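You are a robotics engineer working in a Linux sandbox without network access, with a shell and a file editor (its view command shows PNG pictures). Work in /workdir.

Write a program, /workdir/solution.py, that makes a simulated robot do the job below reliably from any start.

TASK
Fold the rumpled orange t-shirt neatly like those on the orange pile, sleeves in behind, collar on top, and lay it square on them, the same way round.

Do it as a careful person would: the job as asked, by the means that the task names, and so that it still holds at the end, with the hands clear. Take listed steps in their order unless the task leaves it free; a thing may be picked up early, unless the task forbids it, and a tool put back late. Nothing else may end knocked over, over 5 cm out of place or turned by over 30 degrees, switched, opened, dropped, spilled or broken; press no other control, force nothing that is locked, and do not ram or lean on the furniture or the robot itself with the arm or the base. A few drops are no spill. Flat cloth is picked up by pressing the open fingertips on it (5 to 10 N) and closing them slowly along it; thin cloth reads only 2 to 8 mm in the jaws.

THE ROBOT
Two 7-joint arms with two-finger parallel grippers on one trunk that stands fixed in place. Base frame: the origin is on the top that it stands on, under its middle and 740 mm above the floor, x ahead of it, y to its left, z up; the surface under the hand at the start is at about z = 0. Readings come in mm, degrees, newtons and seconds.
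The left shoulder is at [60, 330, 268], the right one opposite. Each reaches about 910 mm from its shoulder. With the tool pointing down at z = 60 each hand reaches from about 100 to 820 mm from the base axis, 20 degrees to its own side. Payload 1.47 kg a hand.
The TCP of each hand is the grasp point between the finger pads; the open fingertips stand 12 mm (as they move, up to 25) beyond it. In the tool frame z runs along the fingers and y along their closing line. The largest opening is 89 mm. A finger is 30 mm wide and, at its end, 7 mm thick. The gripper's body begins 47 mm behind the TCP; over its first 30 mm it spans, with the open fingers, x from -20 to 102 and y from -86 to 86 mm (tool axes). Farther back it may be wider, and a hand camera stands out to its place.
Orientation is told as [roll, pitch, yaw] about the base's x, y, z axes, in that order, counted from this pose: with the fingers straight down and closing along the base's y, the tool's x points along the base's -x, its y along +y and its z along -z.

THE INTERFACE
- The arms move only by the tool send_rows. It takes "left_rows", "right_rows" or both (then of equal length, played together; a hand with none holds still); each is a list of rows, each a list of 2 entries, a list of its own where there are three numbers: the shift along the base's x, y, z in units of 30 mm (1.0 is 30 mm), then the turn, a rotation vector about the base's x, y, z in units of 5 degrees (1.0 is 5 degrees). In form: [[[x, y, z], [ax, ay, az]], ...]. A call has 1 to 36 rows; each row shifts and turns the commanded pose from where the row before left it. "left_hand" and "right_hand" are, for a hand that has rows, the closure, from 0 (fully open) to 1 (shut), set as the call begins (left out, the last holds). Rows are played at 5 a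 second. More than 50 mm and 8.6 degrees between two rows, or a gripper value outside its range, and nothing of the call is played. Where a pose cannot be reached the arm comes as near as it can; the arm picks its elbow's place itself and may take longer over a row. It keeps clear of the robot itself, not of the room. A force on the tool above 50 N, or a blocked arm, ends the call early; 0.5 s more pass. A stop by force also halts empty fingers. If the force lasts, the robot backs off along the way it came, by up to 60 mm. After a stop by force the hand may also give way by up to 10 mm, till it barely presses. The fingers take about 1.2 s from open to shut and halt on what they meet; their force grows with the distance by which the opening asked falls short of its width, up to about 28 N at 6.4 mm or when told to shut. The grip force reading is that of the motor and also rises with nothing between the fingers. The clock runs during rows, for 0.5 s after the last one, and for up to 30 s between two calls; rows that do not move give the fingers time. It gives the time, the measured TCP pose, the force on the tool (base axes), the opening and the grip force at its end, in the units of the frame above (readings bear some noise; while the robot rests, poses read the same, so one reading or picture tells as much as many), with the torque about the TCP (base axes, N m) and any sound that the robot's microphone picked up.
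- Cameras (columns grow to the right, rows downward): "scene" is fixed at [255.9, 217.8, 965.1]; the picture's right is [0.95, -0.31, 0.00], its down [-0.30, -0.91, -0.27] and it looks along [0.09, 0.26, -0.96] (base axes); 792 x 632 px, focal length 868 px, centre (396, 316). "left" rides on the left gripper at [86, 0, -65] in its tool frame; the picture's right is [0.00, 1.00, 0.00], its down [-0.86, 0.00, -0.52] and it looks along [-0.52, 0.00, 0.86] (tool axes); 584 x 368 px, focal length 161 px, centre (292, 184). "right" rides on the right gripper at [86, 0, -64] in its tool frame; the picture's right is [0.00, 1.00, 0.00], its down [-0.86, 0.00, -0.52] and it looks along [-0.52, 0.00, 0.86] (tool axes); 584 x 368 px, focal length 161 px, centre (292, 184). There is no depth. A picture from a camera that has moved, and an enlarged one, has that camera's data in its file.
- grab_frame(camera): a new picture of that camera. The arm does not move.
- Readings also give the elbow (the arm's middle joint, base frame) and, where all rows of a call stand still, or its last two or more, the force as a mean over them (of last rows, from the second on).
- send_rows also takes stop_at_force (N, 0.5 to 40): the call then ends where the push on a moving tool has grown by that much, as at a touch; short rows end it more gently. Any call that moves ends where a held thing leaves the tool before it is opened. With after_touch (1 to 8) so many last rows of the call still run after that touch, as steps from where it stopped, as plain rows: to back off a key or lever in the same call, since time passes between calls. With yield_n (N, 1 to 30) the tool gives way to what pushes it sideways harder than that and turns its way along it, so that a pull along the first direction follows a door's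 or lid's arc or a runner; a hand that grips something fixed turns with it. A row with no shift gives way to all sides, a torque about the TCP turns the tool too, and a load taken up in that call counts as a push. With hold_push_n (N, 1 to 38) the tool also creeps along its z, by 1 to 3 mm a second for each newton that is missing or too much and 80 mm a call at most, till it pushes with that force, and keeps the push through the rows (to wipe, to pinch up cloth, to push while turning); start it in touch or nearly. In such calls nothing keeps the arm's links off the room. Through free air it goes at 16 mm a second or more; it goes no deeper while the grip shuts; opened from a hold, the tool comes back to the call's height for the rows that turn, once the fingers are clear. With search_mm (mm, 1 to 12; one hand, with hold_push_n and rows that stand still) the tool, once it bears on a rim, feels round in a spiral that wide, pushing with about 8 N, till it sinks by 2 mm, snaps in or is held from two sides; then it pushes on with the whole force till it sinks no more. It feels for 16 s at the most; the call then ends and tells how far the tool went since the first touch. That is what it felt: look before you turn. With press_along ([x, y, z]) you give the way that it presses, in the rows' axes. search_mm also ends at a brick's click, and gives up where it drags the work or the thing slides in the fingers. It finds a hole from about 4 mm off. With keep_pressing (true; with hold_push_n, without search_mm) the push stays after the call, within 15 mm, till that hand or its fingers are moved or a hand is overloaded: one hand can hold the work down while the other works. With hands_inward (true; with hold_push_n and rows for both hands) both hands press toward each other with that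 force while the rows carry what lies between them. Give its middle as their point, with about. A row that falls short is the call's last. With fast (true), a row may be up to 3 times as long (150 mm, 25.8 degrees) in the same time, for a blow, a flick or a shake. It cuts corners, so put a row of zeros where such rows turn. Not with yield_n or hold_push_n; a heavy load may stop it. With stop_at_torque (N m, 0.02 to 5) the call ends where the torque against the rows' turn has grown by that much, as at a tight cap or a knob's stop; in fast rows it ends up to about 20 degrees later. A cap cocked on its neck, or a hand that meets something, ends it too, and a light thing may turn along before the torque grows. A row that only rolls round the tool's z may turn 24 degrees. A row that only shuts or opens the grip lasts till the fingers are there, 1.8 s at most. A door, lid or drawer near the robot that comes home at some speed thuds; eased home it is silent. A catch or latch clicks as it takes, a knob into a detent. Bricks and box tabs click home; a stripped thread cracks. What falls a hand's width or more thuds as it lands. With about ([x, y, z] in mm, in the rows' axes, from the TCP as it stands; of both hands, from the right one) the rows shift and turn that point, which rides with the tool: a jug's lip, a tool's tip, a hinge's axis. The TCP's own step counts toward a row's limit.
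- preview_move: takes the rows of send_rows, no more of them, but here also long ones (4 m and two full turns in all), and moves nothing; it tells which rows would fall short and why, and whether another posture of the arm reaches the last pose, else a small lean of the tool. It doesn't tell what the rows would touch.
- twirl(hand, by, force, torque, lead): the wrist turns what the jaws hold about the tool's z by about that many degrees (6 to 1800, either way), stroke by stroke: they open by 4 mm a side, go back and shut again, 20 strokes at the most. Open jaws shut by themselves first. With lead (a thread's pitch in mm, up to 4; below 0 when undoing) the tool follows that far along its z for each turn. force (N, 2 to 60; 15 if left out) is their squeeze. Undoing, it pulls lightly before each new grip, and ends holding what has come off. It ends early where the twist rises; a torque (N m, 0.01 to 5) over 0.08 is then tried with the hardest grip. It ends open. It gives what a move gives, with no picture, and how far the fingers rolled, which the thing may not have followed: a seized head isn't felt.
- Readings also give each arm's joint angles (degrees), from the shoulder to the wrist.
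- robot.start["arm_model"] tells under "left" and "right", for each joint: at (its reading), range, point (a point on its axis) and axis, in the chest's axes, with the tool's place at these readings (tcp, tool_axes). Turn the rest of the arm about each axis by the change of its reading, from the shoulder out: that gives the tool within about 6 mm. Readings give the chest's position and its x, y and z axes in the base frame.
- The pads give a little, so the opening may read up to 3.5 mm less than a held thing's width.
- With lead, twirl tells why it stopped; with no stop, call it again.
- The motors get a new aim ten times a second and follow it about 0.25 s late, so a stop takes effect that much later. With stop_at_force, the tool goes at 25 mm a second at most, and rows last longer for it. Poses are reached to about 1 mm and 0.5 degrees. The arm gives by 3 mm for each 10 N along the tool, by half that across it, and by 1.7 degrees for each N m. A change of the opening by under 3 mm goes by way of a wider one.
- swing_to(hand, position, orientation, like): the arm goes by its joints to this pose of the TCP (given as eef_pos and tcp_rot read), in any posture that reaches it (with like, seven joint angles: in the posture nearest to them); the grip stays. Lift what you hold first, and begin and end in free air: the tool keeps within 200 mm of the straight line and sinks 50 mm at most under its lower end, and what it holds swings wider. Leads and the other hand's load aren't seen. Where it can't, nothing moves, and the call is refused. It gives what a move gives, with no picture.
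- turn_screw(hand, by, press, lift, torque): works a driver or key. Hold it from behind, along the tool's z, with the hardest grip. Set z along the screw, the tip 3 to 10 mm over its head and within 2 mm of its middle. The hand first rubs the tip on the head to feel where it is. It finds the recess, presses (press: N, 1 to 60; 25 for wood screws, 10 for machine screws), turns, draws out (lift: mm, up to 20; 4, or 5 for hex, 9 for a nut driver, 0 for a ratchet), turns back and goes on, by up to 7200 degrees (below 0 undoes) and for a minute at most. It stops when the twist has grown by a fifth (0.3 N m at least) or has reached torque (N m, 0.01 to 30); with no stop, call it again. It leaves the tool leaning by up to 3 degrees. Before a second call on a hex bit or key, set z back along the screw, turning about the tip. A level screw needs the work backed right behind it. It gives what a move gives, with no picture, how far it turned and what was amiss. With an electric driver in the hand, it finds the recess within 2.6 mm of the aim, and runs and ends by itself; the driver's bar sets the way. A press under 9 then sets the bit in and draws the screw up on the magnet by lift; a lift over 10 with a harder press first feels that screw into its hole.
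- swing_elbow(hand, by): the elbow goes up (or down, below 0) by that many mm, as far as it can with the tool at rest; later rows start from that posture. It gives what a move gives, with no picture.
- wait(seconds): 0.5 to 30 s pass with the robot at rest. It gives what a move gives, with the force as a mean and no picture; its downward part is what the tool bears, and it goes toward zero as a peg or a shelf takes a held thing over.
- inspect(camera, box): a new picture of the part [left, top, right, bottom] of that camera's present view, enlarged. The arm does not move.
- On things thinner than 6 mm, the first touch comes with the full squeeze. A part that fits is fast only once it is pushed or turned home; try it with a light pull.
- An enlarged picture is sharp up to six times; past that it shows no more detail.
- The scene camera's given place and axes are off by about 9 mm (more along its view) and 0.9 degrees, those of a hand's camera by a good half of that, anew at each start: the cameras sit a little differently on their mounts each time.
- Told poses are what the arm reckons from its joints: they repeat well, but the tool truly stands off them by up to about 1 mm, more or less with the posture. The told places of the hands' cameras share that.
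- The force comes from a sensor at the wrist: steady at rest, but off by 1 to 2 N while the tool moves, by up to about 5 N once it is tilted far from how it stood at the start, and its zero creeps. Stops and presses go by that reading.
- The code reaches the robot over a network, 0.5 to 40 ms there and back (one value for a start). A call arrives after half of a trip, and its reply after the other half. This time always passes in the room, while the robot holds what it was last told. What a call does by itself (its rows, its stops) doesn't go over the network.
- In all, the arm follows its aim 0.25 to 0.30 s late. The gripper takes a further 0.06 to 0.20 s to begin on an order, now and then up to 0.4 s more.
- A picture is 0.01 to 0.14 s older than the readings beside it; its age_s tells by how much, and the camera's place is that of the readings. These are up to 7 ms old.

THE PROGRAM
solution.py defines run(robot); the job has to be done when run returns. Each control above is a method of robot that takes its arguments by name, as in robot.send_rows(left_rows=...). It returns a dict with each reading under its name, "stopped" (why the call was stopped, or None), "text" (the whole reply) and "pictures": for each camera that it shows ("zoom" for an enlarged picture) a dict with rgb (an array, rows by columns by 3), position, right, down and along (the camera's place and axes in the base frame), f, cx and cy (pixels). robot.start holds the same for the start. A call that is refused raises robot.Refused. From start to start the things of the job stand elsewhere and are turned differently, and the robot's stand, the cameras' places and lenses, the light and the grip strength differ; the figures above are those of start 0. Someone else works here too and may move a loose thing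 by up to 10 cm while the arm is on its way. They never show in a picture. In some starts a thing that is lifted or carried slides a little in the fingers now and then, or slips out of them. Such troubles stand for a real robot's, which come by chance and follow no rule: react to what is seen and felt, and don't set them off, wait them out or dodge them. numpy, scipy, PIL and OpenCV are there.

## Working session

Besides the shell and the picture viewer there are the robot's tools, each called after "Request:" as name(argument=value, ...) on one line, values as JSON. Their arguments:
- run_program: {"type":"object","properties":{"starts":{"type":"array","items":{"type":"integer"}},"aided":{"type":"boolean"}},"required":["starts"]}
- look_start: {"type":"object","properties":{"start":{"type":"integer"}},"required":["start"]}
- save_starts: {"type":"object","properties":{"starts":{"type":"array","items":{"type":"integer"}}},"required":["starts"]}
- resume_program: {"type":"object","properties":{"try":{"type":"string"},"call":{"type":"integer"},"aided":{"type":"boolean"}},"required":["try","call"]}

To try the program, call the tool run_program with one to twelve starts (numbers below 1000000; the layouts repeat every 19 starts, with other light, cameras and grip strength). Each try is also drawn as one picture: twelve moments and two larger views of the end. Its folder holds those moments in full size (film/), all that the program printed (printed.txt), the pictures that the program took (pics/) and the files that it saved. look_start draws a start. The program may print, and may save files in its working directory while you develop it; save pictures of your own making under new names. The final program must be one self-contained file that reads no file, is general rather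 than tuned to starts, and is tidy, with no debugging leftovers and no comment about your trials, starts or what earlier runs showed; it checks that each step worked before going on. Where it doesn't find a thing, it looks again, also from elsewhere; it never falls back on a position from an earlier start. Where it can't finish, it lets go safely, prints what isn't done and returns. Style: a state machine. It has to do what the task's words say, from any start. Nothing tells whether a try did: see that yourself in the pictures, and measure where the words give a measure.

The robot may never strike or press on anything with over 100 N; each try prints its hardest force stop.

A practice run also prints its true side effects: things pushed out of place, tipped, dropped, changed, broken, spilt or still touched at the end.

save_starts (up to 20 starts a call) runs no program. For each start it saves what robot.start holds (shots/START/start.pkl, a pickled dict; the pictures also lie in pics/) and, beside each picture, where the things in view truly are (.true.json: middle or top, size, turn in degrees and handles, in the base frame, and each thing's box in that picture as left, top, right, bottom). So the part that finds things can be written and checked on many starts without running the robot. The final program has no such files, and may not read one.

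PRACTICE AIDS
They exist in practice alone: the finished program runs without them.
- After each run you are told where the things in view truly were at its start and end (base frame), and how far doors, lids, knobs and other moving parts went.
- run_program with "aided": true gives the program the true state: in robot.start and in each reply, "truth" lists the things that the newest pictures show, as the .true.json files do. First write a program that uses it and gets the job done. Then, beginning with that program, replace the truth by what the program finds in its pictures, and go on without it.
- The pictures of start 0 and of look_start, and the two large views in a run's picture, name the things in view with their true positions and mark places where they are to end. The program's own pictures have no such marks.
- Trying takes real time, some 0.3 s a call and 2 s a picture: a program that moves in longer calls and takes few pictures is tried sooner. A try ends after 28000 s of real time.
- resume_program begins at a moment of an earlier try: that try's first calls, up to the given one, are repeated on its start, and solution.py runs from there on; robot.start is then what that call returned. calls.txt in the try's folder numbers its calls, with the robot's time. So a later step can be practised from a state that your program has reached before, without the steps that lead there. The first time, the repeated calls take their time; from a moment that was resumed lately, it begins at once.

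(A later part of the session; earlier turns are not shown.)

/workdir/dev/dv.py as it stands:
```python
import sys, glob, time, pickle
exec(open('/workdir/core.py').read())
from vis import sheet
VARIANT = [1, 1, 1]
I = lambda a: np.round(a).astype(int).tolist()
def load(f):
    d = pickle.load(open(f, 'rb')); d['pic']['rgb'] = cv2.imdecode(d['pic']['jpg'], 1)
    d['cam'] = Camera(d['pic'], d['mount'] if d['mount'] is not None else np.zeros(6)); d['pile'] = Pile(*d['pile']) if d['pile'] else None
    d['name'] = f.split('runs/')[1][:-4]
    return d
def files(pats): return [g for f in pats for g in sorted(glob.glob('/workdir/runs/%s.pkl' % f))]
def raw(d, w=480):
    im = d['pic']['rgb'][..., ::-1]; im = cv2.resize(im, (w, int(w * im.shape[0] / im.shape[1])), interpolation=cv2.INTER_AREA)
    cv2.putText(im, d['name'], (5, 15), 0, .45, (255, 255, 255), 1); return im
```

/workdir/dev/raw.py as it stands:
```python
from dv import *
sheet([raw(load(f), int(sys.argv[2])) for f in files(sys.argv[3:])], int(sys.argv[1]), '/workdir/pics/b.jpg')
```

```bash
cd /workdir; sed -n 330,600p src/c_job.py
```

```text
        pile = self.pile
        corner = pile.centre + turning(pile.angle) @ vec(-80, 70)
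        self.grip = grasp('left', corner, pile.angle, pile.top + 15)
        self.on_pile = True
        self.arms.move(right=[ASIDE['right']])
        return self.shake_out

    def draw_out(self):
        """Hang the shirt from the left hand and lay it out long, its lowest tip toward the right hand."""
        arms = self.arms
        start = max(240., footprint(self.pile)[:, 1].max() + 50)
        tip = arms.tip('left')
        way = [vec(tip[0], tip[1], max(tip[2], 130)), vec(LANE, max(start, (tip[1] + start) / 2), max(tip[2], 450)),
               vec(LANE, start, 610)]
        arms.move(rest=2, left=[Aim(point, azimuth('left', point)) for point in way])
        way = [vec(LANE, start, 590), vec(LANE + 35, start + 470, 158)]
        arms.move(pace=36, left=[Aim(point, azimuth('left', point)) for point in way])
        self.trailing = vec(0, -1)

    def shake_out(self):
        """Lift the shirt by one end; if it comes out long, the right hand takes the other."""
        arms = self.arms
        by_shoulder, self.on_pile, self.turns = self.on_pile, False, 0
        if dist(self.grip.tip[:2], arms.tip('right')[:2]) < 300:
            arms.move(right=[ASIDE['right']])
        arms.pinch(left=self.grip)
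        self.draw_out()
        arms.move(right=[Aim(vec(400, 120, 300), 55, 25)], openings={'right': FULL_OPENING})
        shirt, _ = self.find_shirt(arms.picture('right', [(x, y, 0) for x in (250, 630) for y in (200, 650)]))
        if shirt is None:
            raise Setback('the hanging end was not seen')
        point, outward = self.loose_end(shirt)
        if span('right', point) < RIGHT_REACH and not by_shoulder:
            self.grip = grasp('right', point, outward)
            return self.spread
        arms.move(left=arms.shifted('left', vec(0, 10, 50 - arms.tip('left')[2])), right=[ASIDE['right']])
        arms.release(vec(0, 1), ['left'], 40)
        arms.move(left=[Aim(at(point, 200), azimuth('left', point))])
        self.grip = grasp('left', point, outward)
        return self.shake_out

    def hang(self, middle, axis, apart, most):
        """Raise the shirt between the hands and draw it taut; gives the width to hold it at."""
        arms = self.arms
        ways = {}
        for hand, side in (('left', 1), ('right', -1)):
            aim, goal = arms.aim(hand), middle + at(side * apart / 2 * unit(axis), 0)
            ways[hand] = [Aim(at(aim.tip + .25 * (goal - aim.tip), max(aim.tip[2], 140)), (aim.heading + 80) / 2),
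                          Aim(goal, 80, 0, HANGING_ROLL)]
        arms.move(pace=38, **ways)
        return arms.stretch(most - apart, 11)

    def lay(self, end, axis, width, hanging):
        """Lower the hanging shirt away from the robot, so that its lowest tip trails and the rest does not slide."""
        along, forward = unit(axis), unit(axis - 90)
        travel = (end[0] - NEAREST) / forward[0]
        steps = [(travel, hanging, HANGING_ROLL), (min(travel, 366), 355, HANGING_ROLL), (40, 45, 0), (0, 12, 0)]
        right = [Aim(at(end - back * forward, z), 75, 0, roll) for back, z, roll in steps]
        self.arms.move(pace=34, right=right,
                       left=[Aim(aim.tip + at(width * along, 0), axis - 10, 0, aim.roll) for aim in right])
        self.arms.release(forward)
        self.trailing = -forward

    def spread(self):
        """Stretch the shirt between its two ends and lay it down."""
        arms = self.arms
        arms.pinch(right=self.grip)
        apart = dist(arms.tip('left'), arms.tip('right')) - 10
        axis, far = 95, self.table_edge - 22
        end = vec(far, max(130, max(y - .6 * (far - x) + 50 for x, y in footprint(self.pile))))
        width = self.hang(at(hanging_place(end, axis) + 250 * unit(axis), 430), axis, apart, 620)
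        self.lay(end, axis, width, 390)
        return self.assess

    def free_place(self, grip, next_marks):
        """Where the right hand is to lay the shirt down, and its axis, so that the marks can be pinched next."""
        to_line = turning(bearing(grip.bottom_mark - grip.top_mark) - 90)
        outline, marks = ((points - grip.top_mark) @ to_line * (.92, 1) - (0, 6)
                          for points in (OUTLINE[OUTLINE[:, 0] < grip.top_mark[0]], next_marks))
        options = []
        weights = np.where(next_marks[:, 1] > LENGTH / 2, .15, 1)
        for axis in range(84, 101, 2):
            for y in range(230, 312, 4):
                end = vec(self.table_edge - 14 + min(0, axis - 88) * 7.5, y)
                lying, pinched = (sample(self.clearance, end + points @ turning(axis - 90).T)
                                  for points in (outline, marks))
                cost = (weights @ np.maximum(0, FINGER_ROOM + 14 - pinched) ** 2 + .05 * max(0, 10 - lying.min()) ** 2
                        + (axis - 92) ** 2 + y / 10)
                options.append((cost, axis, end))
        return min(options, key=lambda option: option[0])[1:]

    def turn_by(self, grip, next_marks):
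        """Take shoulder and hem, let the shirt hang from them, and lay it down away from the robot."""
        arms = self.arms
        heading, length = bearing(grip.bottom - grip.top), dist(grip.top_mark, grip.bottom_mark)
        apart = min(dist(grip.top, grip.bottom), length) - 15
        arms.pinch(right=grasp('right', grip.top, heading), left=grasp('left', grip.bottom, heading))
        self.axis, end = self.free_place(grip, next_marks)
        hanging = min(415, grip.top_mark[0] + 285)
        middle = hanging_place(end, self.axis) + length / 2 * unit(self.axis)
        width = self.hang(at(middle, hanging + 40), self.axis, apart, length + 70)
        self.lay(end, self.axis, width, hanging)

    def turn_over(self):
        self.turn_by(self.grip, FOLD_LINE * (-1, 1))
        return self.assess

    # ---- folding it

    def fold_far_side(self):
        """Turned over along its fold line, the shirt lands face down with that side on its back."""
        self.turn_by(self.grip, vec((90, 36), (-90, 36), (-250, 118), (-HALF_WIDTH, LENGTH - 21)))
        return self.fold_near_side

    def look_at_strip(self):
        shirt = self.look()
        if shirt is None or len(shirt.ink) > 400:
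            raise Setback('the shirt does not lie face down')
        strip = Strip(shirt, self.axis)
        self.axis = strip.angle
        if strip.waviness > 9 or strip.collar_miss > 4.5 or not 460 < strip.length < 515:
            raise Setback('the shirt does not lie straight')
        return shirt, strip

    def hang_again(self, strip, reason):
        """Undo a poor second fold: the strip is to hang from its far fold once more."""
        self.turns += 1
        self.grip = self.cleared(Grip(*strip.table(vec((strip.top_at(12) + 17, 12), (strip.length - 20, 12))), *CREASE))
        if self.grip is None or self.turns > MOST_TURNS + 2:
            raise Setback(reason)
        print(f'Folding again: {reason}.')
        return self.fold_far_side

    def fold_near_side(self):
        """Carry the near sleeve and hem corner over onto the back."""
        arms = self.arms
        shirt, strip = self.look_at_strip()
        if abs(strip.collar - FOLDED_WIDTH / 2) > 17:
            raise Setback('the collar would not be in the middle')
        along, forward = unit(strip.angle), unit(strip.angle - 90)
        cuff = shirt.corner(strip.table(vec(SLEEVE_TIP[1], strip.collar + SLEEVE_TIP[0])), unit(strip.angle + 105))
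        corner = shirt.corner(strip.table(vec(strip.length, strip.collar + HALF_WIDTH)), unit(strip.angle + 45))
        if dist(strip.local(cuff), (SLEEVE_TIP[1] + 10, strip.collar + SLEEVE_TIP[0] - 10)) > 42:
            return self.hang_again(strip, 'the near sleeve is not spread')
        hem = self.roomy(shirt.within(corner + 5 * forward - 21 * along, 6), strip.angle - 176, 68)
        if hem is None or abs(strip.local(corner)[1] - FOLDED_WIDTH / 2 - HALF_WIDTH) > 27:
            raise Setback('the hem does not lie spread and free')
        sleeve = shirt.within(cuff + 13 * forward + 3 * along, 7)
        step = strip.table(SLEEVE_LANDING) - sleeve
        way = np.linalg.norm(step)
        right = [(.04, 35), (.47, .56 * way), (.67, .45 * way), (.86, .29 * way), (1, 28)]
        way = 1.4 * (strip.local(hem)[1] - FOLDED_WIDTH) + 30
        left = [(4, 25, 0), (way - 25, way - 10, 10), (way - 12, way - 25, 30), (way - 10, 48, 44), (way - 3, 26, 44)]
        arms.pinch(36, right=grasp('right', sleeve, strip.angle - 5), left=grasp('left', hem, strip.angle))
        arms.move(pace=22, right=[Aim(at(sleeve + share * step, z), strip.angle - 12) for share, z in right],
                  left=[Aim(at(hem + s * forward, z), strip.angle, 0, roll) for s, z, roll in left])
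        arms.open(HANDS, 21)
        arms.move(pace=30, left=arms.shifted('left', at(22 * forward, 10), at(42 * forward, 80)),
                  right=arms.shifted('right', at(24 * forward, 0), at(24 * forward - 15 * along, 70)))
        return self.lay_on_pile

    def abreast(self, apart, *stations):
        """Aims for both hands, side by side at the stations (middle, heading); the left wrist turns only so far."""
        ways = {'left': [], 'right': []}
        for middle, heading in stations:
            half = at(apart / 2 * unit(heading), 0)
            ways['left'].append(Aim(middle + half, min(heading, azimuth('left', middle + half) + 160)))
            ways['right'].append(Aim(middle - half, heading, 14))
        return ways

    def lay_on_pile(self):
        """Lift the strip by its shoulders, lay its lower half on the pile and the upper half back over it."""
        arms = self.arms
        shirt, strip = self.look_at_strip()
        widths = [near - far for far, near in (strip.sides(first, first + 70) for first in range(50, 420, 70))]
        if max(abs(width - FOLDED_WIDTH) for width in widths) > 22 or abs(strip.collar - widths[0] / 2) > 18:
            return self.hang_again(strip, 'the strip is too wide, too narrow or lopsided')
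        far, near = strip.sides(35, 75)
        if max(strip.top_at(far + 14), strip.top_at(near - 14)) > 30:
            return self.hang_again(strip, 'a shoulder is not folded square')
        heading = strip.angle - 90
        bite, inset, opening = (20, 16, 54) if VARIANT[0] else (14, 13, 46)
        spots = {hand: strip.table(vec(strip.top_at(across) + bite, across))
                 for hand, across in (('left', far + inset), ('right', near - inset))}
        arms.move(left=[Aim(at(spots['left'], 300), heading)], right=[Aim(at(spots['right'] - (20, 60), 200), heading, 14)])
        arms.pinch(opening, left=Aim(at(spots['left'], 4), heading), right=Aim(at(spots['right'], 4), heading, 14))
        apart = dist(*spots.values())
        middle = (spots['left'] + spots['right']) / 2
        arms.move(pace=32, **self.abreast(apart, (at(middle + 15 * unit(strip.angle), 100), heading),
                                          (vec(475, 245, 330), 25), (vec(430, 170, self.pile.top + 470), 55)))
        for _ in range(2):
            arms.move(pace=30, rest=2, **self.abreast(apart, self.station(-125, 470)))
            before = self.pile
            if not self.follow_pile('left') or self.pile is before:
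                break
        self.placings += 1
        arms.move(pace=22, **self.abreast(apart, self.station(-125, 440), self.station(80, 245),
                                          self.station(245, 200)))
        arms.move(pace=22, **self.abreast(apart, self.station(120, 212), self.station(20, 115),
                                          self.station(-91 + bite, 28)))
        arms.open(HANDS, 22)
        back = -unit(self.pile.angle)
        arms.move(pace=20, **{hand: arms.shifted(hand, at(40 * back, 2), at(45 * back, 90)) for hand in HANDS})
        return self.check

    def station(self, along, height):
        pile = self.pile
        return at(pile.centre + along * unit(pile.angle), pile.top + height), pile.angle + 90

    def check(self):
        """The new print must lie over the old one, and nothing may stick out."""
        self.arms.move(left=[Aim(vec(400, 330, 330), 30)])
        self.withdraw()
        faults = self.faults(self.arms.picture('right', around(self.pile.centre, self.pile.top, 240)))
        if not faults:
            return None
        if self.placings >= MOST_PLACINGS:
            raise Hopeless(' and '.join(faults))
        print('check:', ' and '.join(faults))
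        return self.take_from_pile

    def faults(self, camera):
        """What is amiss with the shirt on the pile."""
        pile = self.pile
        top, score = match_print(pile, View(camera, pile.top + 22), 60, 15)
        if score < .7:
            return ['the print does not show smooth on top']
        outline = max(outlines(View(camera, pile.top + 20).cloth, 0), key=lambda found: draw([found]).sum())
        along, across = ((outline - pile.centre) @ turning(pile.angle)).T
        sides = [side * across[(side * across > 0) & (abs(along) < 85)] for side in (-1, 1)]
        body = [np.percentile(side, 20) for side in sides]
        reach = [-across.min(), across.max()]
        shift = (top.centre - pile.centre) @ turning(pile.angle) - (0, (body[1] - body[0]) / 2)
        print('   score %.2f shift' % score, np.round(shift), 'turn %.1f' % (top.angle - pile.angle), 'body', np.round(body), 'reach', np.round(reach), 'ends', np.round([-along.min(), along.max()]))
        return [fault for fault, found in (
            ('it lies off the pile', max(reach) > 124 or abs(along).max() > 136 or not -28 < shift[0] < 6),
            ('it is too wide', sum(reach) > 235),
            ('it lies askew', abs(top.angle - pile.angle) > 7 or abs(shift[1]) > 18),
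            ('something sticks out', max(np.subtract(reach, body)) > 13)) if found]

    # ---- when something went wrong

    def put_down(self):
        """Whatever is still held goes back onto the folding place."""
        arms = self.arms
        holding = [hand for hand in HANDS if arms.holds(hand)]
        keep = holding[0] if holding and max(arms.tip(hand)[2] for hand in holding) > 45 else None
        free = [hand for hand in HANDS if hand != keep]
        arms.open(free, 45)
        arms.move(**{hand: arms.shifted(hand, max(0, 130 - arms.tip(hand)[2]) * UP) for hand in free})
        if keep is None:
            return
        arms.move(**{free[0]: [ASIDE[free[0]]]})
        if keep == 'left':
            self.draw_out()
            arms.move(left=arms.shifted('left', vec(0, 10, 50 - arms.tip('left')[2])))
        else:
            arms.move(right=[Aim(point, 65) for point in (vec(330, 200, 520), vec(300, 370, 480), vec(460, 340, 70))])
        arms.release(vec(0, 1), [keep], 40)

    def recover(self):
        self.turns += 1
        self.put_down()
        return self.assess if self.table_edge else self.survey


def run(robot):
    Job(robot).run()
```

```bash
cd /workdir/dev; cat j1.py; echo -----; cat wrap.py; echo -----; cat mk.sh mkj.sh; echo -----; cat mock.py; echo ----; cat mj.py; echo ----; cat mg.py
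```

```text
def bottom_at(self, across):
    return float(self.outline[abs(self.outline[:, 1] - across) < 3, 0].max(initial=0))
Strip.bottom_at = bottom_at
def snap(job, *cams):
    if hasattr(job.arms.robot, 'grab_frame'):
        for c in cams: job.arms.robot.grab_frame(camera=c)
def fold_in_half(self):
    arms = self.arms
    shirt, strip = self.look_at_strip()
    self.axes_of = (strip.origin, strip.angle)
    start = strip.table(vec(strip.bottom_at(16) - 14, 16))
    end = strip.table(vec(strip.top_at(16) + 38, 20)); self.shoulder = strip.top_at(14)
    heading = strip.angle - 90
    arms.pinch(46, left=Aim(at(start, 0), heading))
    arms.move(pace=26, left=[Aim(at(start + share * (end - start), z), heading)
                             for share, z in ((.03, 40), (.3, 150), (.6, 150), (.9, 65), (1, 22))])
    arms.release(-unit(strip.angle), ['left'])
    return self.lay_on_pile
Job.fold_in_half = fold_in_half
PATH = [[(90, 375), (-30, 280)], [(-135, 205)], [(-90, 175), (-30, 135)], [(0, 120), (60, 65)], [(88, 28)]]
def pair(self, middle, axis, apart, rolls=(0, 0)):
    half = at(apart / 2 * unit(axis), 0)
    return Aim(middle + half, axis, 0, rolls[0]), Aim(middle - half, axis, 0, rolls[1])
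def both(self, pace, pairs, **kw):
    self.arms.move(pace=pace, left=[p[0] for p in pairs], right=[p[1] for p in pairs], **kw)
def lay_on_pile(self):
    arms = self.arms
    shirt = self.look()
    strip = Strip.__new__(Strip); strip.origin, strip.angle = self.axes_of; strip.outline = strip.local(shirt.outline)
    s0, s1 = self.shoulder + 20, min(strip.bottom_at(14) - 20, 245)
    print('   pinch s', s0, s1, strip.bottom_at(14))
    top, bottom = strip.table(vec(s0, 14)), strip.table(vec(s1, 14))
    arms.pinch(44, right=grasp('right', top, strip.angle, 6), left=grasp('left', bottom, strip.angle, 6))
    apart, middle, pile = s1 - s0, (top + bottom) / 2, self.pile
    back = unit(strip.angle + 90)
    both(self, 32, [pair(self, at(middle + 20 * back, 100), 80, apart), pair(self, at(middle + 110 * back, 420), 75, apart)], rest=2)
    snap(self, 'right')
    def station(q, h, rolls=(0, 0)):
        return pair(self, at(pile.centre + turning(pile.angle) @ vec(-118 + s0 + apart / 2, q), pile.top + h), pile.angle, apart, rolls)
    both(self, 32, [pair(self, vec(420, 240, pile.top + 420), 40, apart), station(110, 410)], rest=2)
    snap(self, 'right')
    for leg in PATH:
        both(self, 20, [station(*p) for p in leg])
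        snap(self, 'right')
    self.placings += 1
    arms.release(unit(pile.angle + 90))
    return self.check
Job.lay_on_pile = lay_on_pile
-----


# ======================================================= development wrapper
import os, pickle, time, builtins, traceback
_log = open('log.txt', 'a', buffering=1)
def print(*a): builtins.print(*a, file=_log)
START = int(os.getcwd().rsplit('start', 1)[1].split('_')[0])
I = lambda a: np.round(a).astype(int).tolist()
class Spy:
    def __init__(s, robot):
        s.r, s.start, s.Refused, s.k, s.t0, s.job, s.state = robot, robot.start, robot.Refused, CALL0, time.time(), None, ''
    def send_rows(s, **kw):
        rep = s.r.send_rows(**kw); s.k += 1
        line = '#%d %.0fr %.1fs' % (s.k, time.time() - s.t0, rep['clock'])
        for h in HANDS:
            if h + '_rows' in kw:
                line += ' | %s %s F%s w%.1f ex%d' % (h[0].upper(), I(rep[h + '_eef_pos']), rep[h + '_contact_force'], rep[h + '_gripper_width'], rep[h + '_elbow'][0])
        print(line, ' '.join(k for k in kw if k in ('hold_push_n', 'stop_at_force')))
        for t in rep['text'].split('\n'):
            if ': [' not in t and not any(k in t for k in ('clock', 'gripper_width', 'finger_force', 'truth', 'so far', 'as much as was asked')): print('     !', t[:200])
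        s.tell(rep)
        return rep
    def swing_elbow(s, **kw):
        b = s.job.arms.readings[kw['hand'] + '_elbow']; rep = s.r.swing_elbow(**kw); s.k += 1
        print('#%d %.0fr %.1fs swing %s' % (s.k, time.time() - s.t0, rep['clock'], kw['hand']), I(b), I(rep[kw['hand'] + '_elbow']), rep['stopped'] or '')
        return rep
    def tell(s, rep):
        for t in rep.get('truth') or []:
            if t['name'] == 'orange t-shirt' and VERBOSE: print('     truth', I(t['own_corners']), 'neck', I(t['neck']), t['lies_open'])
    def keep(s, rep, cam, key):
        s.k += 1
        pic = dict(rep['pictures'][key]); pic['jpg'] = cv2.imencode('.jpg', pic.pop('rgb'), [1, 96])[1]
        j = s.job
        name = '%03d_%s_%s' % (s.k, s.state, cam)
        print('#%d picture %s' % (s.k, name))
        pickle.dump({'pic': pic, 'truth': rep.get('truth'), 'mount': j.arms.mount.get(cam), 'pile': tuple(j.pile) if j.pile else None, 'edge': j.table_edge, 'axis': j.axis}, open(name + '.pkl', 'wb'))
        return rep
    def grab_frame(s, camera): return s.keep(s.r.grab_frame(camera=camera), camera, camera)
    def inspect(s, camera, box): return s.keep(s.r.inspect(camera=camera, box=box), camera, 'zoom')
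def save_job(job, name):
    d = {k: v for k, v in job.__dict__.items() if k not in ('arms', 'catalogue', 'shirt', 'clearance', 'pile') and not callable(v)}
    d['pile'] = tuple(job.pile) if job.pile else None
    d['grip'] = None
    pickle.dump((d, job.arms.mount, job.arms.first, job.arms.robot.start['arm_model']), open(name, 'wb'))
def traced(name):
    f = getattr(Job, name)
    def g(self):
        spy = self.arms.robot; spy.state = name
        print('== %s (after call %d)' % (name, spy.k))
        if name in ('turn_over', 'fold_far_side'): print('   grip', I(np.array(self.grip)), round(bearing(self.grip[1] - self.grip[0])))
        if name in ('shake_out', 'spread'): print('   grip', I(self.grip.tip), round(self.grip.heading))
        if STOP_AT(name, self): print('stopping'); self.look(); return None
        try:
            return f(self)
        finally:
            if name == 'survey': print('   pile', np.round(self.pile.centre, 1), np.round(self.pile[1:5], 1), 'edge', self.table_edge, {h: np.round(m, 2).tolist() for h, m in self.arms.mount.items()})
            if name == 'assess' and self.shirt: print('   area', self.shirt.area, 'ink', len(self.shirt.ink), 'fit %.3f' % self.shirt.fit, self.shirt.pose and np.round(self.shirt.pose.values, 2).tolist())
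            save_job(self, 'job.pk')
    g.__name__ = name
    setattr(Job, name, g)
for _n in ('survey', 'assess', 'take_from_pile', 'shake_out', 'spread', 'turn_over', 'fold_far_side', 'fold_near_side', 'fold_in_half', 'lay_on_pile', 'lay_again', 'check', 'recover'):
    if hasattr(Job, _n): traced(_n)
_strip = Strip.__init__
def _s(self, shirt, guess):
    _strip(self, shirt, guess)
    print('   strip angle %.1f wav %.1f collar %.1f miss %.1f len %.0f' % (self.angle, self.waviness, self.collar, self.collar_miss, self.length), 'widths', [round(b - a) for a, b in (self.sides(f, f + 70) for f in range(50, 420, 70))])
Strip.__init__ = _s
CALL0, VERBOSE, RESUME = 0, False, None
VARIANT = [START & 1, START >> 1 & 1, START >> 2 & 1]
STOP_AT = lambda name, job: False
def run(robot):
    try:
        spy = Spy(robot)
        if RESUME:
            d, mount, first, model = pickle.load(open('/workdir/runs/%s/job.pk' % RESUME[0], 'rb'))
            spy.start = {**robot.start, 'arm_model': model, 'pictures': {h: first[h][0] for h in HANDS}}
        job = spy.job = Job(spy)
        if RESUME:
            job.__dict__.update(d); job.pile = Pile(*d['pile']); job.arms.mount, job.arms.first = mount, first
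            job.turns = job.placings = 0
            job.__dict__.update(RESUME[2] if len(RESUME) > 2 else {})
            job.survey = getattr(job, RESUME[1])
        job.run()
    except Exception:
        print(traceback.format_exc()); raise
AGAIN = 0
SIDE_VIEW = 0
_check = Job.check
def check(self):
    nxt = _check(self)
    if SIDE_VIEW:
        a, pile = self.arms, self.pile
        self.arms.robot.state = 'side'
        try:
            a.move(pace=48, left=[Aim(at(pile.centre + (60, 340), 250), 0, 25), Aim(at(pile.centre + (60, 340), 80), 0, 25, -25)])
            a.picture('left', [at(c, z) for c in footprint(pile, 30, 20) for z in (0, 120)])
            a.move(pace=48, left=[Aim(at(pile.centre + (60, 340), 250), 0, 25)])
        except Setback as e: print('side view', e)
        self.withdraw()
    if nxt is None:
        print('   PASSED')
        if self.arms.readings['clock'] < AGAIN: return self.take_from_pile
    return nxt
Job.check = check
-----
#!/bin/bash
# mk.sh 'python lines'  -> development build;  mk.sh final -> final build
cd /workdir
cat src/a_vision.py src/b_arms.py src/c_job.py > core.py
if [ "$1" = final ]; then cp core.py solution.py; else (cat core.py dev/wrap.py; echo "$1") > solution.py; fi
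python3 -m py_compile solution.py && echo built
#!/bin/bash
# mkj.sh patchfile 'python lines'
cd /workdir
cat src/a_vision.py src/b_arms.py src/c_job.py > core.py
(cat core.py dev/$1 dev/wrap.py; echo "$2") > solution.py
python3 -m py_compile solution.py && echo built
-----
from dv import *
import json
class Mock:
    class Refused(Exception): pass
    def __init__(s, k):
        s.start = pickle.load(open('/workdir/shots/%d/start.pkl' % k, 'rb'))
        s.L = {h: Linkage(s.start['arm_model'][h], s.start['chest position']) for h in HANDS}
        s.q = {h: np.array(s.start[h + '_joint angles']) for h in HANDS}
        s.p = {h: vec(*s.start[h + '_eef_pos']) for h in HANDS}
        s.R = {h: Rotation.from_euler('xyz', s.start[h + '_tcp_rot'], degrees=True) for h in HANDS}
        s.w = dict.fromkeys(HANDS, 89.); s.t = 0; s.verbose = True; s.worst = {}
    def note(s, k, v): s.worst[k] = min(s.worst.get(k, 1e9), round(float(v)))
    def reply(s, stop=None):
        r = {'stopped': stop, 'clock': s.t}
        for h in HANDS:
            r.update({h + '_eef_pos': s.p[h].tolist(), h + '_tcp_rot': s.R[h].as_euler('xyz', degrees=True).tolist(), h + '_gripper_width': s.w[h], h + '_joint angles': s.q[h].tolist()})
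        return r
    def links(s, h):
        P = s.L[h].posed(s.q[h])[1]; R = s.R[h].as_matrix() * (-1, 1, -1); p = s.p[h]
        seg = [(SHOULDER[h] - (0, 0, 268), P[1], 50), (P[1], P[3], 50), (P[3], P[5], 42), (P[5], p - 247 * R[:, 2], 42), (p - 247 * R[:, 2], p - 90 * R[:, 2], 45), (p + R @ vec(86, 0, -65), p + R @ vec(70, 0, -90), 22), (p, p - 60 * R[:, 2], 22)]
        return np.vstack([np.c_[np.linspace(a, b, 12), [r] * 12] for a, b, r in seg])
    def send_rows(s, **kw):
        hs = [h for h in HANDS if h + '_rows' in kw]; n = len(kw[hs[0] + '_rows']); assert 1 <= n <= 36
        if 'stop_at_force' in kw: n = min(n, 4)
        for i in range(n):
            for h in hs:
                row = kw[h + '_rows'][i]; assert np.linalg.norm(row[0]) * 30 <= 50 and np.linalg.norm(row[1]) * 5 <= 8.6
                for _ in range(2):
                    half = np.array(row) / 2; s.q[h] = s.q[h] + s.L[h].step(s.q[h] + s.L[h].step(s.q[h], half) / 2, half)
                s.p[h] = s.p[h] + np.array(row[0]) * 30; s.R[h] = Rotation.from_rotvec(np.array(row[1]) * 5, degrees=True) * s.R[h]
                P = s.L[h].posed(s.q[h])[1]
                s.note(h[0] + 'ex', P[3][0]); s.note(h[0] + 'reach', 648 - dist(P[1], P[5])); s.note(h[0] + 'j7', 175 - abs(s.q[h][6])); s.note(h[0] + 'j6', 178 - s.q[h][5])
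            a, b = s.links('left'), s.links('right')
            s.note('gap', (np.linalg.norm(a[:, None, :3] - b[None, :, :3], axis=2) - a[:, None, 3] - b[None, :, 3]).min())
            s.note('post', min((np.hypot(*c[12:, :2].T) - c[12:, 3] - 45).min() for c in (a, b)))
        for h in hs:
            if h + '_hand' in kw: s.w[h] = max(4, 89 * (1 - kw[h + '_hand']))
        s.t += n / 5 + .5
        if s.verbose: print('   %5.1f' % s.t, n, *['%s %s ex%d' % (h[0], I(s.p[h]), s.L[h].posed(s.q[h])[1][3][0]) for h in hs])
        return s.reply()
    def swing_elbow(s, hand, by):
        L = s.L[hand]; s.note('swings', s.worst.get('swings', 0) - 1)
        for _ in range(60):
            axes, P = L.posed(s.q[hand]); J = np.vstack([np.cross(axes, P[7] - P[:7]).T / 1000, axes.T]); nul = np.linalg.svd(J)[2][-1]
            z = [L.posed(s.q[hand] + d * nul)[1][3][2] for d in (-1.5, 0, 1.5)]
            if np.argmax(z) == 1: break
            s.q[hand] = s.q[hand] + 1.5 * (np.argmax(z) - 1) * nul
        s.t += 1.2
        return s.reply()
def true_pile(k):
    tr = json.load(open(glob.glob('/workdir/shots/%d/pics/*right.true.json' % k)[0]))['things']
    T = max((t for t in tr if t['name'].startswith('folded')), key=lambda t: t['centre'][2])
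    return Pile(vec(*T['centre'][:2]) - (0, 4), T['yaw'] - 91, 221, 196, 50, np.zeros((1, 2)))
def mock_job(k, verbose=False):
    m = Mock(k); m.verbose = verbose; job = Job(m); job.table_edge = 600; job.pile = true_pile(k); job.follow_pile = lambda hand: True
    job.arms.picture = lambda hand, points=None: job.cam
    return m, job
def old(f): return Camera(pickle.load(open(glob.glob('/workdir/runs/%s.pkl' % f)[0], 'rb'))['pic'])
if __name__ == '__main__':
    for k in map(int, sys.argv[1:]):
        m, job = mock_job(k, len(sys.argv) == 2); print('layout', k, I(job.pile.centre), job.pile.angle)
        for pic, state in (('009_start2/005_diag', 'assess'), ('007_start1/008_laid2', None), ('017_start2/017_flat', None if 0 else 'assess'), ('017_start2/017_flat', None), ('018_start2/012_flat', 'fold_near_side'), ('020_start2/012_flapB', 'lay_on_pile')):
            job.cam = old(pic); st = getattr(job, state) if state else nxt
            if state in ('fold_near_side', 'lay_on_pile'):
                job.look_at_strip = lambda: (lambda sh: (sh, Strip(sh, 97)))(job.look())
            m.worst = {}
            try:
                nxt = st()
                if nxt.__name__ == 'spread': print('  ', st.__name__, m.worst); m.worst = {}; st = nxt; nxt = st()
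            except Setback as e: print('   SETBACK', e); job.put_down()
            print('  ', st.__name__, '->', nxt.__name__, m.worst, '%.0fs' % m.t, job.axis)
----
from mock import *
import mock, dv
from ov import *
exec(open(sys.argv[1]).read())
d = load('/workdir/runs/028_start1/110_fold_near_side_left.pkl')
for k in range(19):
    m, job = mock_job(k, False); job.cam = d['cam']; pile = job.pile; job.axis = d['axis']
    job.pile = d['pile']; shirt = job.look(); job.look = lambda: (job.withdraw(), shirt)[1]; job.pile = pile
    out = []
    for name in ('fold_in_half', 'lay_on_pile'):
        m.worst = {}; getattr(job, name)(); out.append(dict(m.worst))
    print(k, I(pile.centre), pile.angle, out[1], I(job.arms.aim('right')[1:]), I(job.arms.aim('left')[1:]))
----
from mock import *
import itertools
def gap(m):
    a, b = m.links('left'), m.links('right')
    D = np.linalg.norm(a[:, None, :3] - b[None, :, :3], axis=2) - a[:, None, 3] - b[None, :, 3]
    i, j = np.unravel_index(D.argmin(), D.shape)
    return round(D.min()), int(i // 12), int(j // 12)
def trial(k, rt, rr, lt, lr, swingleft=False):
    m, job = mock_job(k); A = job.arms; pile = job.pile
    def pair(mid, axis, share=1):
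        half = at(95 * unit(axis), 0)
        return dict(left=[Aim(mid + half, axis, lt * share, lr * share)], right=[Aim(mid - half, axis, rt * share, rr * share)])
    st = lambda q, h: pair(at(pile.centre + turning(pile.angle) @ vec(4, q), 50 + h), pile.angle)
    job.withdraw(); A.move(**pair(vec(565, 380, 10), 88, 0)); m.worst = {}
    A.move(**pair(vec(480, 360, 420), 75, .3)); A.move(**st(190, 410)); w0 = dict(m.worst); m.worst = {}
    m.swing_elbow('right', 100); A.readings.update(m.reply()); m.worst = {}
    out = []
    for p in ((190, 410), (71, 375), (-154, 205), (-19, 120), (69, 28)):
        A.move(**st(*p)); out.append(gap(m))
    return w0['gap'], w0['post'], out, {k: m.worst[k] for k in ('gap', 'post', 'rex', 'lex', 'rj6', 'lj6')}, m.worst.get('swings')
if __name__ == '__main__':
  for k in (9, 6, 12):
    for rt, rr, lt, lr in [(0, 0, 0, 0), (0, 0, 0, -35), (20, 0, 0, -35), (0, 15, 0, -35), (20, 15, 0, -35), (0, 0, -20, -35), (0, 0, 0, -50), (10, 10, -10, -45)]:
        print(k, (rt, rr, lt, lr), *trial(k, rt, rr, lt, lr))
```

```bash
cd /workdir; ls runs | tail -30; ls runs/030*/; ls runs/030*/film; cat runs/030*/log.txt | head -90; cat dev/fin.py
```

```text
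026_start6
026_start7
026_start8
026_start9
027_start10
027_start11
027_start12
027_start14
027_start15
027_start16
027_start17
027_start3
027_start4
027_start5
027_start6
027_start9
028_start0
028_start1
028_start12
028_start13
028_start16
028_start17
028_start18
028_start2
028_start4
028_start5
028_start6
028_start9
029_start1
030_start1
109_fold_in_half_right.pkl
110_fold_in_half_left.pkl
118_lay_on_pile_right.pkl
119_lay_on_pile_left.pkl
124_lay_on_pile_right.pkl
126_lay_on_pile_right.pkl
130_lay_on_pile_right.pkl
132_lay_on_pile_right.pkl
134_lay_on_pile_right.pkl
136_lay_on_pile_right.pkl
138_lay_on_pile_right.pkl
143_check_right.pkl
145_side_left.pkl
149_take_from_pile_right.pkl
150_take_from_pile_left.pkl
151_take_from_pile_left.pkl
152_take_from_pile_right.pkl
calls.txt
film
film.png
job.pk
log.txt
pics
printed.txt
solution.py
00_251s.png
01_251s.png
02_268s.png
03_268s.png
04_286s.png
05_286s.png
06_302s.png
07_302s.png
08_318s.png
09_318s.png
10_319s.png
11_319s.png
== fold_in_half (after call 107)
#108 3r 255.4s | L [440, 500, 590] F[-0.2, -0.3, 0.1] w88.9 ex50 | R [368, -73, 345] F[-0.1, -0.5, -0.2] w88.9 ex108 
     truth [[306, 666, 2], [528, 677, 19], [461, 298, 11], [238, 289, 2]] neck [502, 206, 2] 0.78
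#109 picture 109_fold_in_half_right
#110 picture 110_fold_in_half_left
   strip angle 93.4 wav 1.6 collar 108.1 miss 2.2 len 494 widths [333, 361, 292, 290, 288, 285]
#111 9r 259.6s | L [568, 676, 32] F[0.0, 0.4, 0.3] w46.0 ex252 
     truth [[306, 666, 2], [528, 677, 19], [461, 298, 11], [238, 289, 2]] neck [502, 206, 2] 0.79
#112 15r 261.2s | L [569, 676, 28] F[-1.4, -0.3, 5.8] w46.3 ex253 hold_push_n
     truth [[306, 666, 2], [530, 677, 19], [461, 298, 11], [238, 289, 2]] neck [502, 206, 2] 0.79
#113 21r 262.7s | L [570, 676, 29] F[0.6, -0.4, 5.7] w3.9 ex252 hold_push_n
     truth [[307, 676, 2], [544, 683, 22], [467, 311, 11], [246, 294, 3]] neck [509, 219, 2] 0.78
#114 44r 267.9s | L [588, 254, 41] F[0.2, 0.3, 1.0] w3.9 ex241 
     truth [[488, 480, 10], [563, 254, 40], [469, 302, 10], [246, 294, 3]] neck [506, 211, 2] 0.44
#115 50r 269.1s | L [588, 254, 41] F[0.0, -0.2, 0.3] w23.9 ex241 
     truth [[488, 481, 10], [560, 247, 43], [469, 303, 11], [246, 294, 3]] neck [506, 211, 2] 0.44
#116 55r 270.4s | L [588, 232, 120] F[0.3, -0.2, -0.4] w23.9 ex209 
     truth [[488, 481, 10], [550, 223, 17], [469, 303, 10], [246, 294, 3]] neck [506, 211, 2] 0.44
== lay_on_pile (after call 116)
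#117 58r 273.6s | L [440, 500, 590] F[0.0, -0.3, -0.2] w88.9 ex43 | R [368, -74, 345] F[-0.1, -0.5, 0.0] w88.9 ex107 
     truth [[488, 481, 10], [550, 223, 17], [469, 303, 10], [246, 294, 3]] neck [506, 211, 2] 0.44
#118 picture 118_lay_on_pile_right
#119 picture 119_lay_on_pile_left
   pinch s 46.87239929028513 235.36001109489968 255.36001109489968
#120 64r 277.5s | L [586, 425, 39] F[0.1, 0.0, 0.5] w43.9 ex238 | R [597, 234, 40] F[0.2, -0.4, 0.1] w43.9 ex226 
     truth [[488, 481, 10], [551, 223, 17], [469, 303, 10], [246, 294, 3]] neck [506, 211, 2] 0.44
#121 72r 279.1s | L [586, 426, 32] F[0.0, -0.3, 5.5] w44.5 ex241 | R [598, 242, 32] F[0.5, -1.0, 2.2] w43.9 ex230 hold_push_n
     truth [[488, 481, 10], [553, 225, 16], [469, 303, 10], [246, 294, 3]] neck [507, 212, 2] 0.44
#122 94r 281.6s | L [587, 426, 34] F[-1.0, -0.7, 6.8] w8.3 ex241 | R [599, 245, 32] F[-0.5, -1.2, 5.8] w6.0 ex231 hold_push_n
     truth [[502, 482, 10], [564, 228, 15], [480, 304, 11], [257, 299, 3]] neck [519, 214, 2] 0.42
#123 126r 285.8s | L [505, 416, 440] F[-0.2, -1.2, -0.4] w7.5 ex107 | R [456, 231, 440] F[0.7, 0.9, -0.3] w6.0 ex111 
     truth [[404, 262, 178], [442, 222, 376], [477, 303, 288], [471, 341, 59]] neck [450, 221, 315] 0.1
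#124 picture 124_lay_on_pile_right
#125 152r 289.6s | L [412, 113, 482] F[-3.9, -1.7, -0.6] w7.3 ex79 | R [241, 43, 482] F[4.5, 1.2, 0.0] w6.0 ex11 
     truth [[231, 112, 208], [214, 38, 422], [297, 63, 332], [334, 91, 98]] neck [218, 38, 351] 0.09
#126 picture 126_lay_on_pile_right
#127 161r 291.4s | L [444, 41, 399] F[-4.4, -2.1, -0.5] w7.3 ex113 | R [270, -29, 400] F[5.0, 1.4, 0.3] w6.0 ex-57 
     truth [[264, 23, 124], [245, -34, 340], [328, -10, 250], [347, 63, 51]] neck [250, -38, 268] 0.09
#128 172r 293.0s swing right [-57, -276, 536] [18, -360, 561] 
#129 181r 294.4s | L [466, -15, 351] F[-4.6, -2.0, -0.7] w7.3 ex160 | R [292, -85, 352] F[5.2, 1.4, 0.1] w6.0 ex-6 
     truth [[280, -16, 81], [267, -89, 292], [348, -62, 202], [347, 62, 53]] neck [270, -91, 220] 0.13
#130 picture 130_lay_on_pile_right
#131 195r 296.4s | L [506, -112, 278] F[-6.4, -2.5, -0.7] w7.3 ex235 | R [331, -183, 278] F[6.3, 2.2, 0.3] w6.0 ex-25 
     truth [[292, -64, 72], [305, -182, 219], [378, -136, 130], [348, 61, 54]] neck [302, -172, 148] 0.24
#132 picture 132_lay_on_pile_right
#133 211r 298.3s | L [468, -14, 206] F[-5.5, -2.7, -0.4] w7.3 ex174 | R [292, -86, 207] F[6.0, 1.9, 0.2] w6.0 ex3 
     truth [[293, -69, 72], [270, -93, 147], [366, -100, 71], [348, 61, 54]] neck [283, -122, 84] 0.2
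#134 picture 134_lay_on_pile_right
#135 226r 300.3s | L [435, 70, 137] F[-4.8, -2.3, -0.6] w7.3 ex129 | R [260, -2, 137] F[5.2, 1.6, 0.5] w6.0 ex56 
     truth [[288, -50, 54], [240, -15, 79], [350, -59, 68], [348, 61, 53]] neck [267, -74, 54] 0.22
#136 picture 136_lay_on_pile_right
#137 237r 301.7s | L [423, 94, 100] F[-4.8, -2.6, 0.8] w7.3 ex129 | R [248, 24, 100] F[5.2, 1.1, 1.5] w6.0 ex81 
     truth [[288, -50, 54], [235, -1, 52], [346, -53, 68], [346, 62, 51]] neck [265, -67, 52] 0.24
#138 picture 138_lay_on_pile_right
#139 254r 304.1s | L [421, 93, 100] F[0.0, -0.3, 0.2] w23.9 ex128 | R [249, 24, 100] F[0.1, -0.2, 0.3] w23.9 ex81 
     truth [[288, -50, 54], [238, 0, 52], [346, -53, 68], [346, 62, 51]] neck [265, -66, 52] 0.24
#140 263r 305.4s | L [417, 117, 181] F[0.2, -0.1, -0.3] w23.9 ex61 | R [237, 44, 179] F[0.2, -0.6, 0.1] w23.9 ex57 
     truth [[288, -50, 54], [234, 5, 55], [346, -52, 68], [346, 62, 51]] neck [264, -66, 52] 0.28
== check (after call 140)
#141 267r 307.6s | L [400, 330, 353] F[0.1, -0.7, 0.2] w23.9 ex-24 
     truth [[288, -50, 54], [234, 5, 55], [346, -52, 68], [346, 62, 51]] neck [264, -66, 52] 0.28
#142 269r 310.8s | L [440, 500, 589] F[0.2, 0.1, 0.1] w88.9 ex40 | R [368, -74, 345] F[0.1, -0.4, 0.5] w88.4 ex44 
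     truth [[288, -50, 54], [234, 5, 55], [346, -52, 68], [346, 62, 51]] neck [264, -66, 52] 0.28
#143 picture 143_check_right
   score 0.96 shift [13. -6.] turn 3.0 body [ 84. 120.] reach [ 92. 133.] ends [109. 145.]
check: it lies off the pile
#144 273r 314.1s | L [408, 319, 104] F[-0.2, -0.4, 0.1] w88.9 ex8 
     truth [[288, -50, 54], [234, 5, 55], [346, -52, 68], [346, 62, 51]] neck [264, -66, 52] 0.28
#145 picture 145_side_left
#146 274r 315.6s | L [414, 310, 274] F[-0.1, -0.1, 0.0] w88.9 ex-53 
     truth [[288, -50, 54], [234, 5, 55], [346, -52, 68], [346, 62, 51]] neck [264, -66, 52] 0.28
#147 276r 318.0s | L [440, 498, 590] F[0.0, -0.3, -0.1] w88.9 ex43 | R [368, -74, 345] F[0.1, -0.5, 0.2] w88.4 ex46 
     truth [[288, -50, 54], [234, 5, 55], [346, -52, 68], [346, 62, 51]] neck [264, -66, 52] 0.28
== take_from_pile (after call 147)
stopping
#148 276r 318.9s | L [439, 500, 590] F[0.1, -0.3, 0.0] w88.9 ex41 | R [368, -74, 345] F[0.2, -0.4, 0.3] w88.4 ex44 
     truth [[288, -50, 54], [234, 5, 55], [346, -52, 68], [346, 62, 51]] neck [264, -66, 52] 0.28
#149 picture 149_take_from_pile_right
#150 picture 150_take_from_pile_left
#151 picture 151_take_from_pile_left
#152 picture 152_take_from_pile_right
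The shirt lies folded on the pile.
from dv import *
def pile_ortho(d, T, z, half=200, res=.6):
    ang = T['yaw'] - 90; c = vec(*T['centre'][:2])
    g = np.arange(-half, half, res); S, U = np.meshgrid(g, g, indexing='ij')
    P = c + S[..., None] * unit(ang) + U[..., None] * unit(ang + 90)
    uv = d['cam'].project(np.dstack([P, np.full(S.shape, z)])).astype('f4')
    im = cv2.remap(d['pic']['rgb'], uv[..., 0], uv[..., 1], cv2.INTER_CUBIC)[..., ::-1].copy()
    Q = lambda s, u: (int((u + half) / res), int((s + half) / res))
    cv2.rectangle(im, Q(-122, -107.5), Q(122, 107.5), (255, 255, 0), 1)
    loc = lambda p: ((vec(*p[:2]) - c) @ turning(ang))
    out = ''
    for t in d['truth'] or []:
        if t['name'] == 'orange t-shirt':
            for n, p in zip(('H', 'H', 'S', 'S', 'N'), t['own_corners'] + [t['neck']]):
                cv2.circle(im, Q(*loc(p)), 3, (255, 255, 255), -1); cv2.putText(im, n, Q(*loc(p)), 0, .6, (255, 255, 255), 2); out += ' %s%s' % (n, I([*loc(p), p[2]]))
            out += ' box ' + str(I([loc(p) for p in t['corners']])) + ' top %d' % t['top_z']
    cv2.putText(im, d['name'], (5, 15), 0, .5, (255, 255, 255), 1)
    return im, out
def top_truth(f):
    for g in sorted(glob.glob(f.rsplit('/', 1)[0] + '/*.pkl'))[::-1] + sorted(glob.glob('/workdir/runs/02[56]_start%d/*survey_right.pkl' % (int(f.split('_start')[1].split('/')[0]) % 19))):
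        tr = [t for t in pickle.load(open(g, 'rb'))['truth'] or [] if t['name'].startswith('folded') and t['centre'][2] > 30]
        if tr: return tr[0]
if __name__ == '__main__':
    ims = []
    for f in files(sys.argv[3:]):
        d = load(f); T = top_truth(f); p = d['pile']
        if T is None: T = {'yaw': p.angle + 91.3, 'centre': p.centre + (0, 4.5)}
        im, out = pile_ortho(d, T, 62, 185, float(sys.argv[2])); ims.append(im)
        print(d['name'], 'pile est', I((p.centre - T['centre'][:2]) @ turning(T['yaw'] - 90)), round(p.angle - T['yaw'] + 90, 1), round(p.top), out)
    sheet(ims, int(sys.argv[1]), '/workdir/pics/b.jpg')
```

View /workdir/start0/pics/000_scene.png

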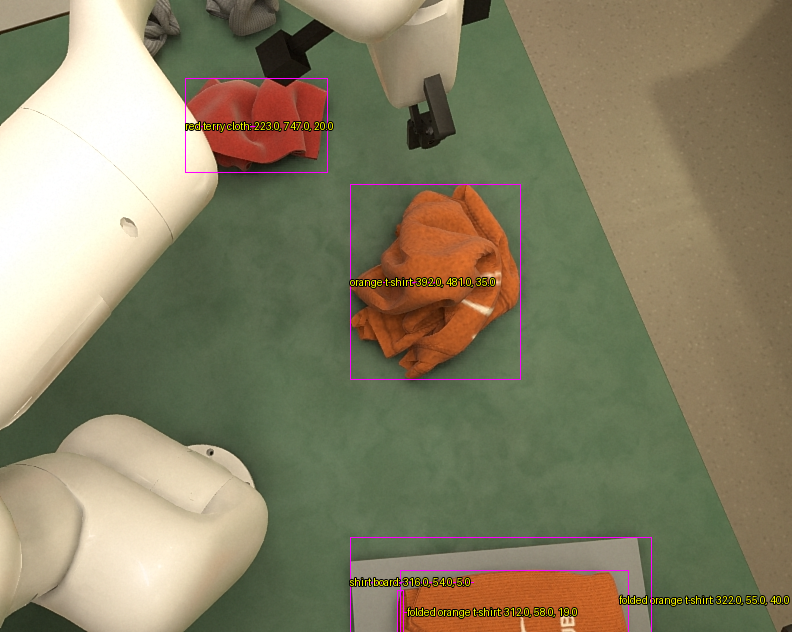

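```bash
cd /workdir/dev; python3 fin.py 1 .5 '030*/*check_right'; cp ../pics/b.jpg ../pics/c.jpg; python3 raw.py 4 480 '030*/1[23]*lay_on_pile_right' '030*/145*'
```

```text
030_start1/143_check_right pile est [-1, -5] -1.9 49  H[-63, 2, 54] H[-90, 74, 55] S[-11, -24, 68] S[36, 80, 51] N[-91, -3, 52] box [[149, -69], [128, 123], [-82, 118], [-86, -84]] top 84
```

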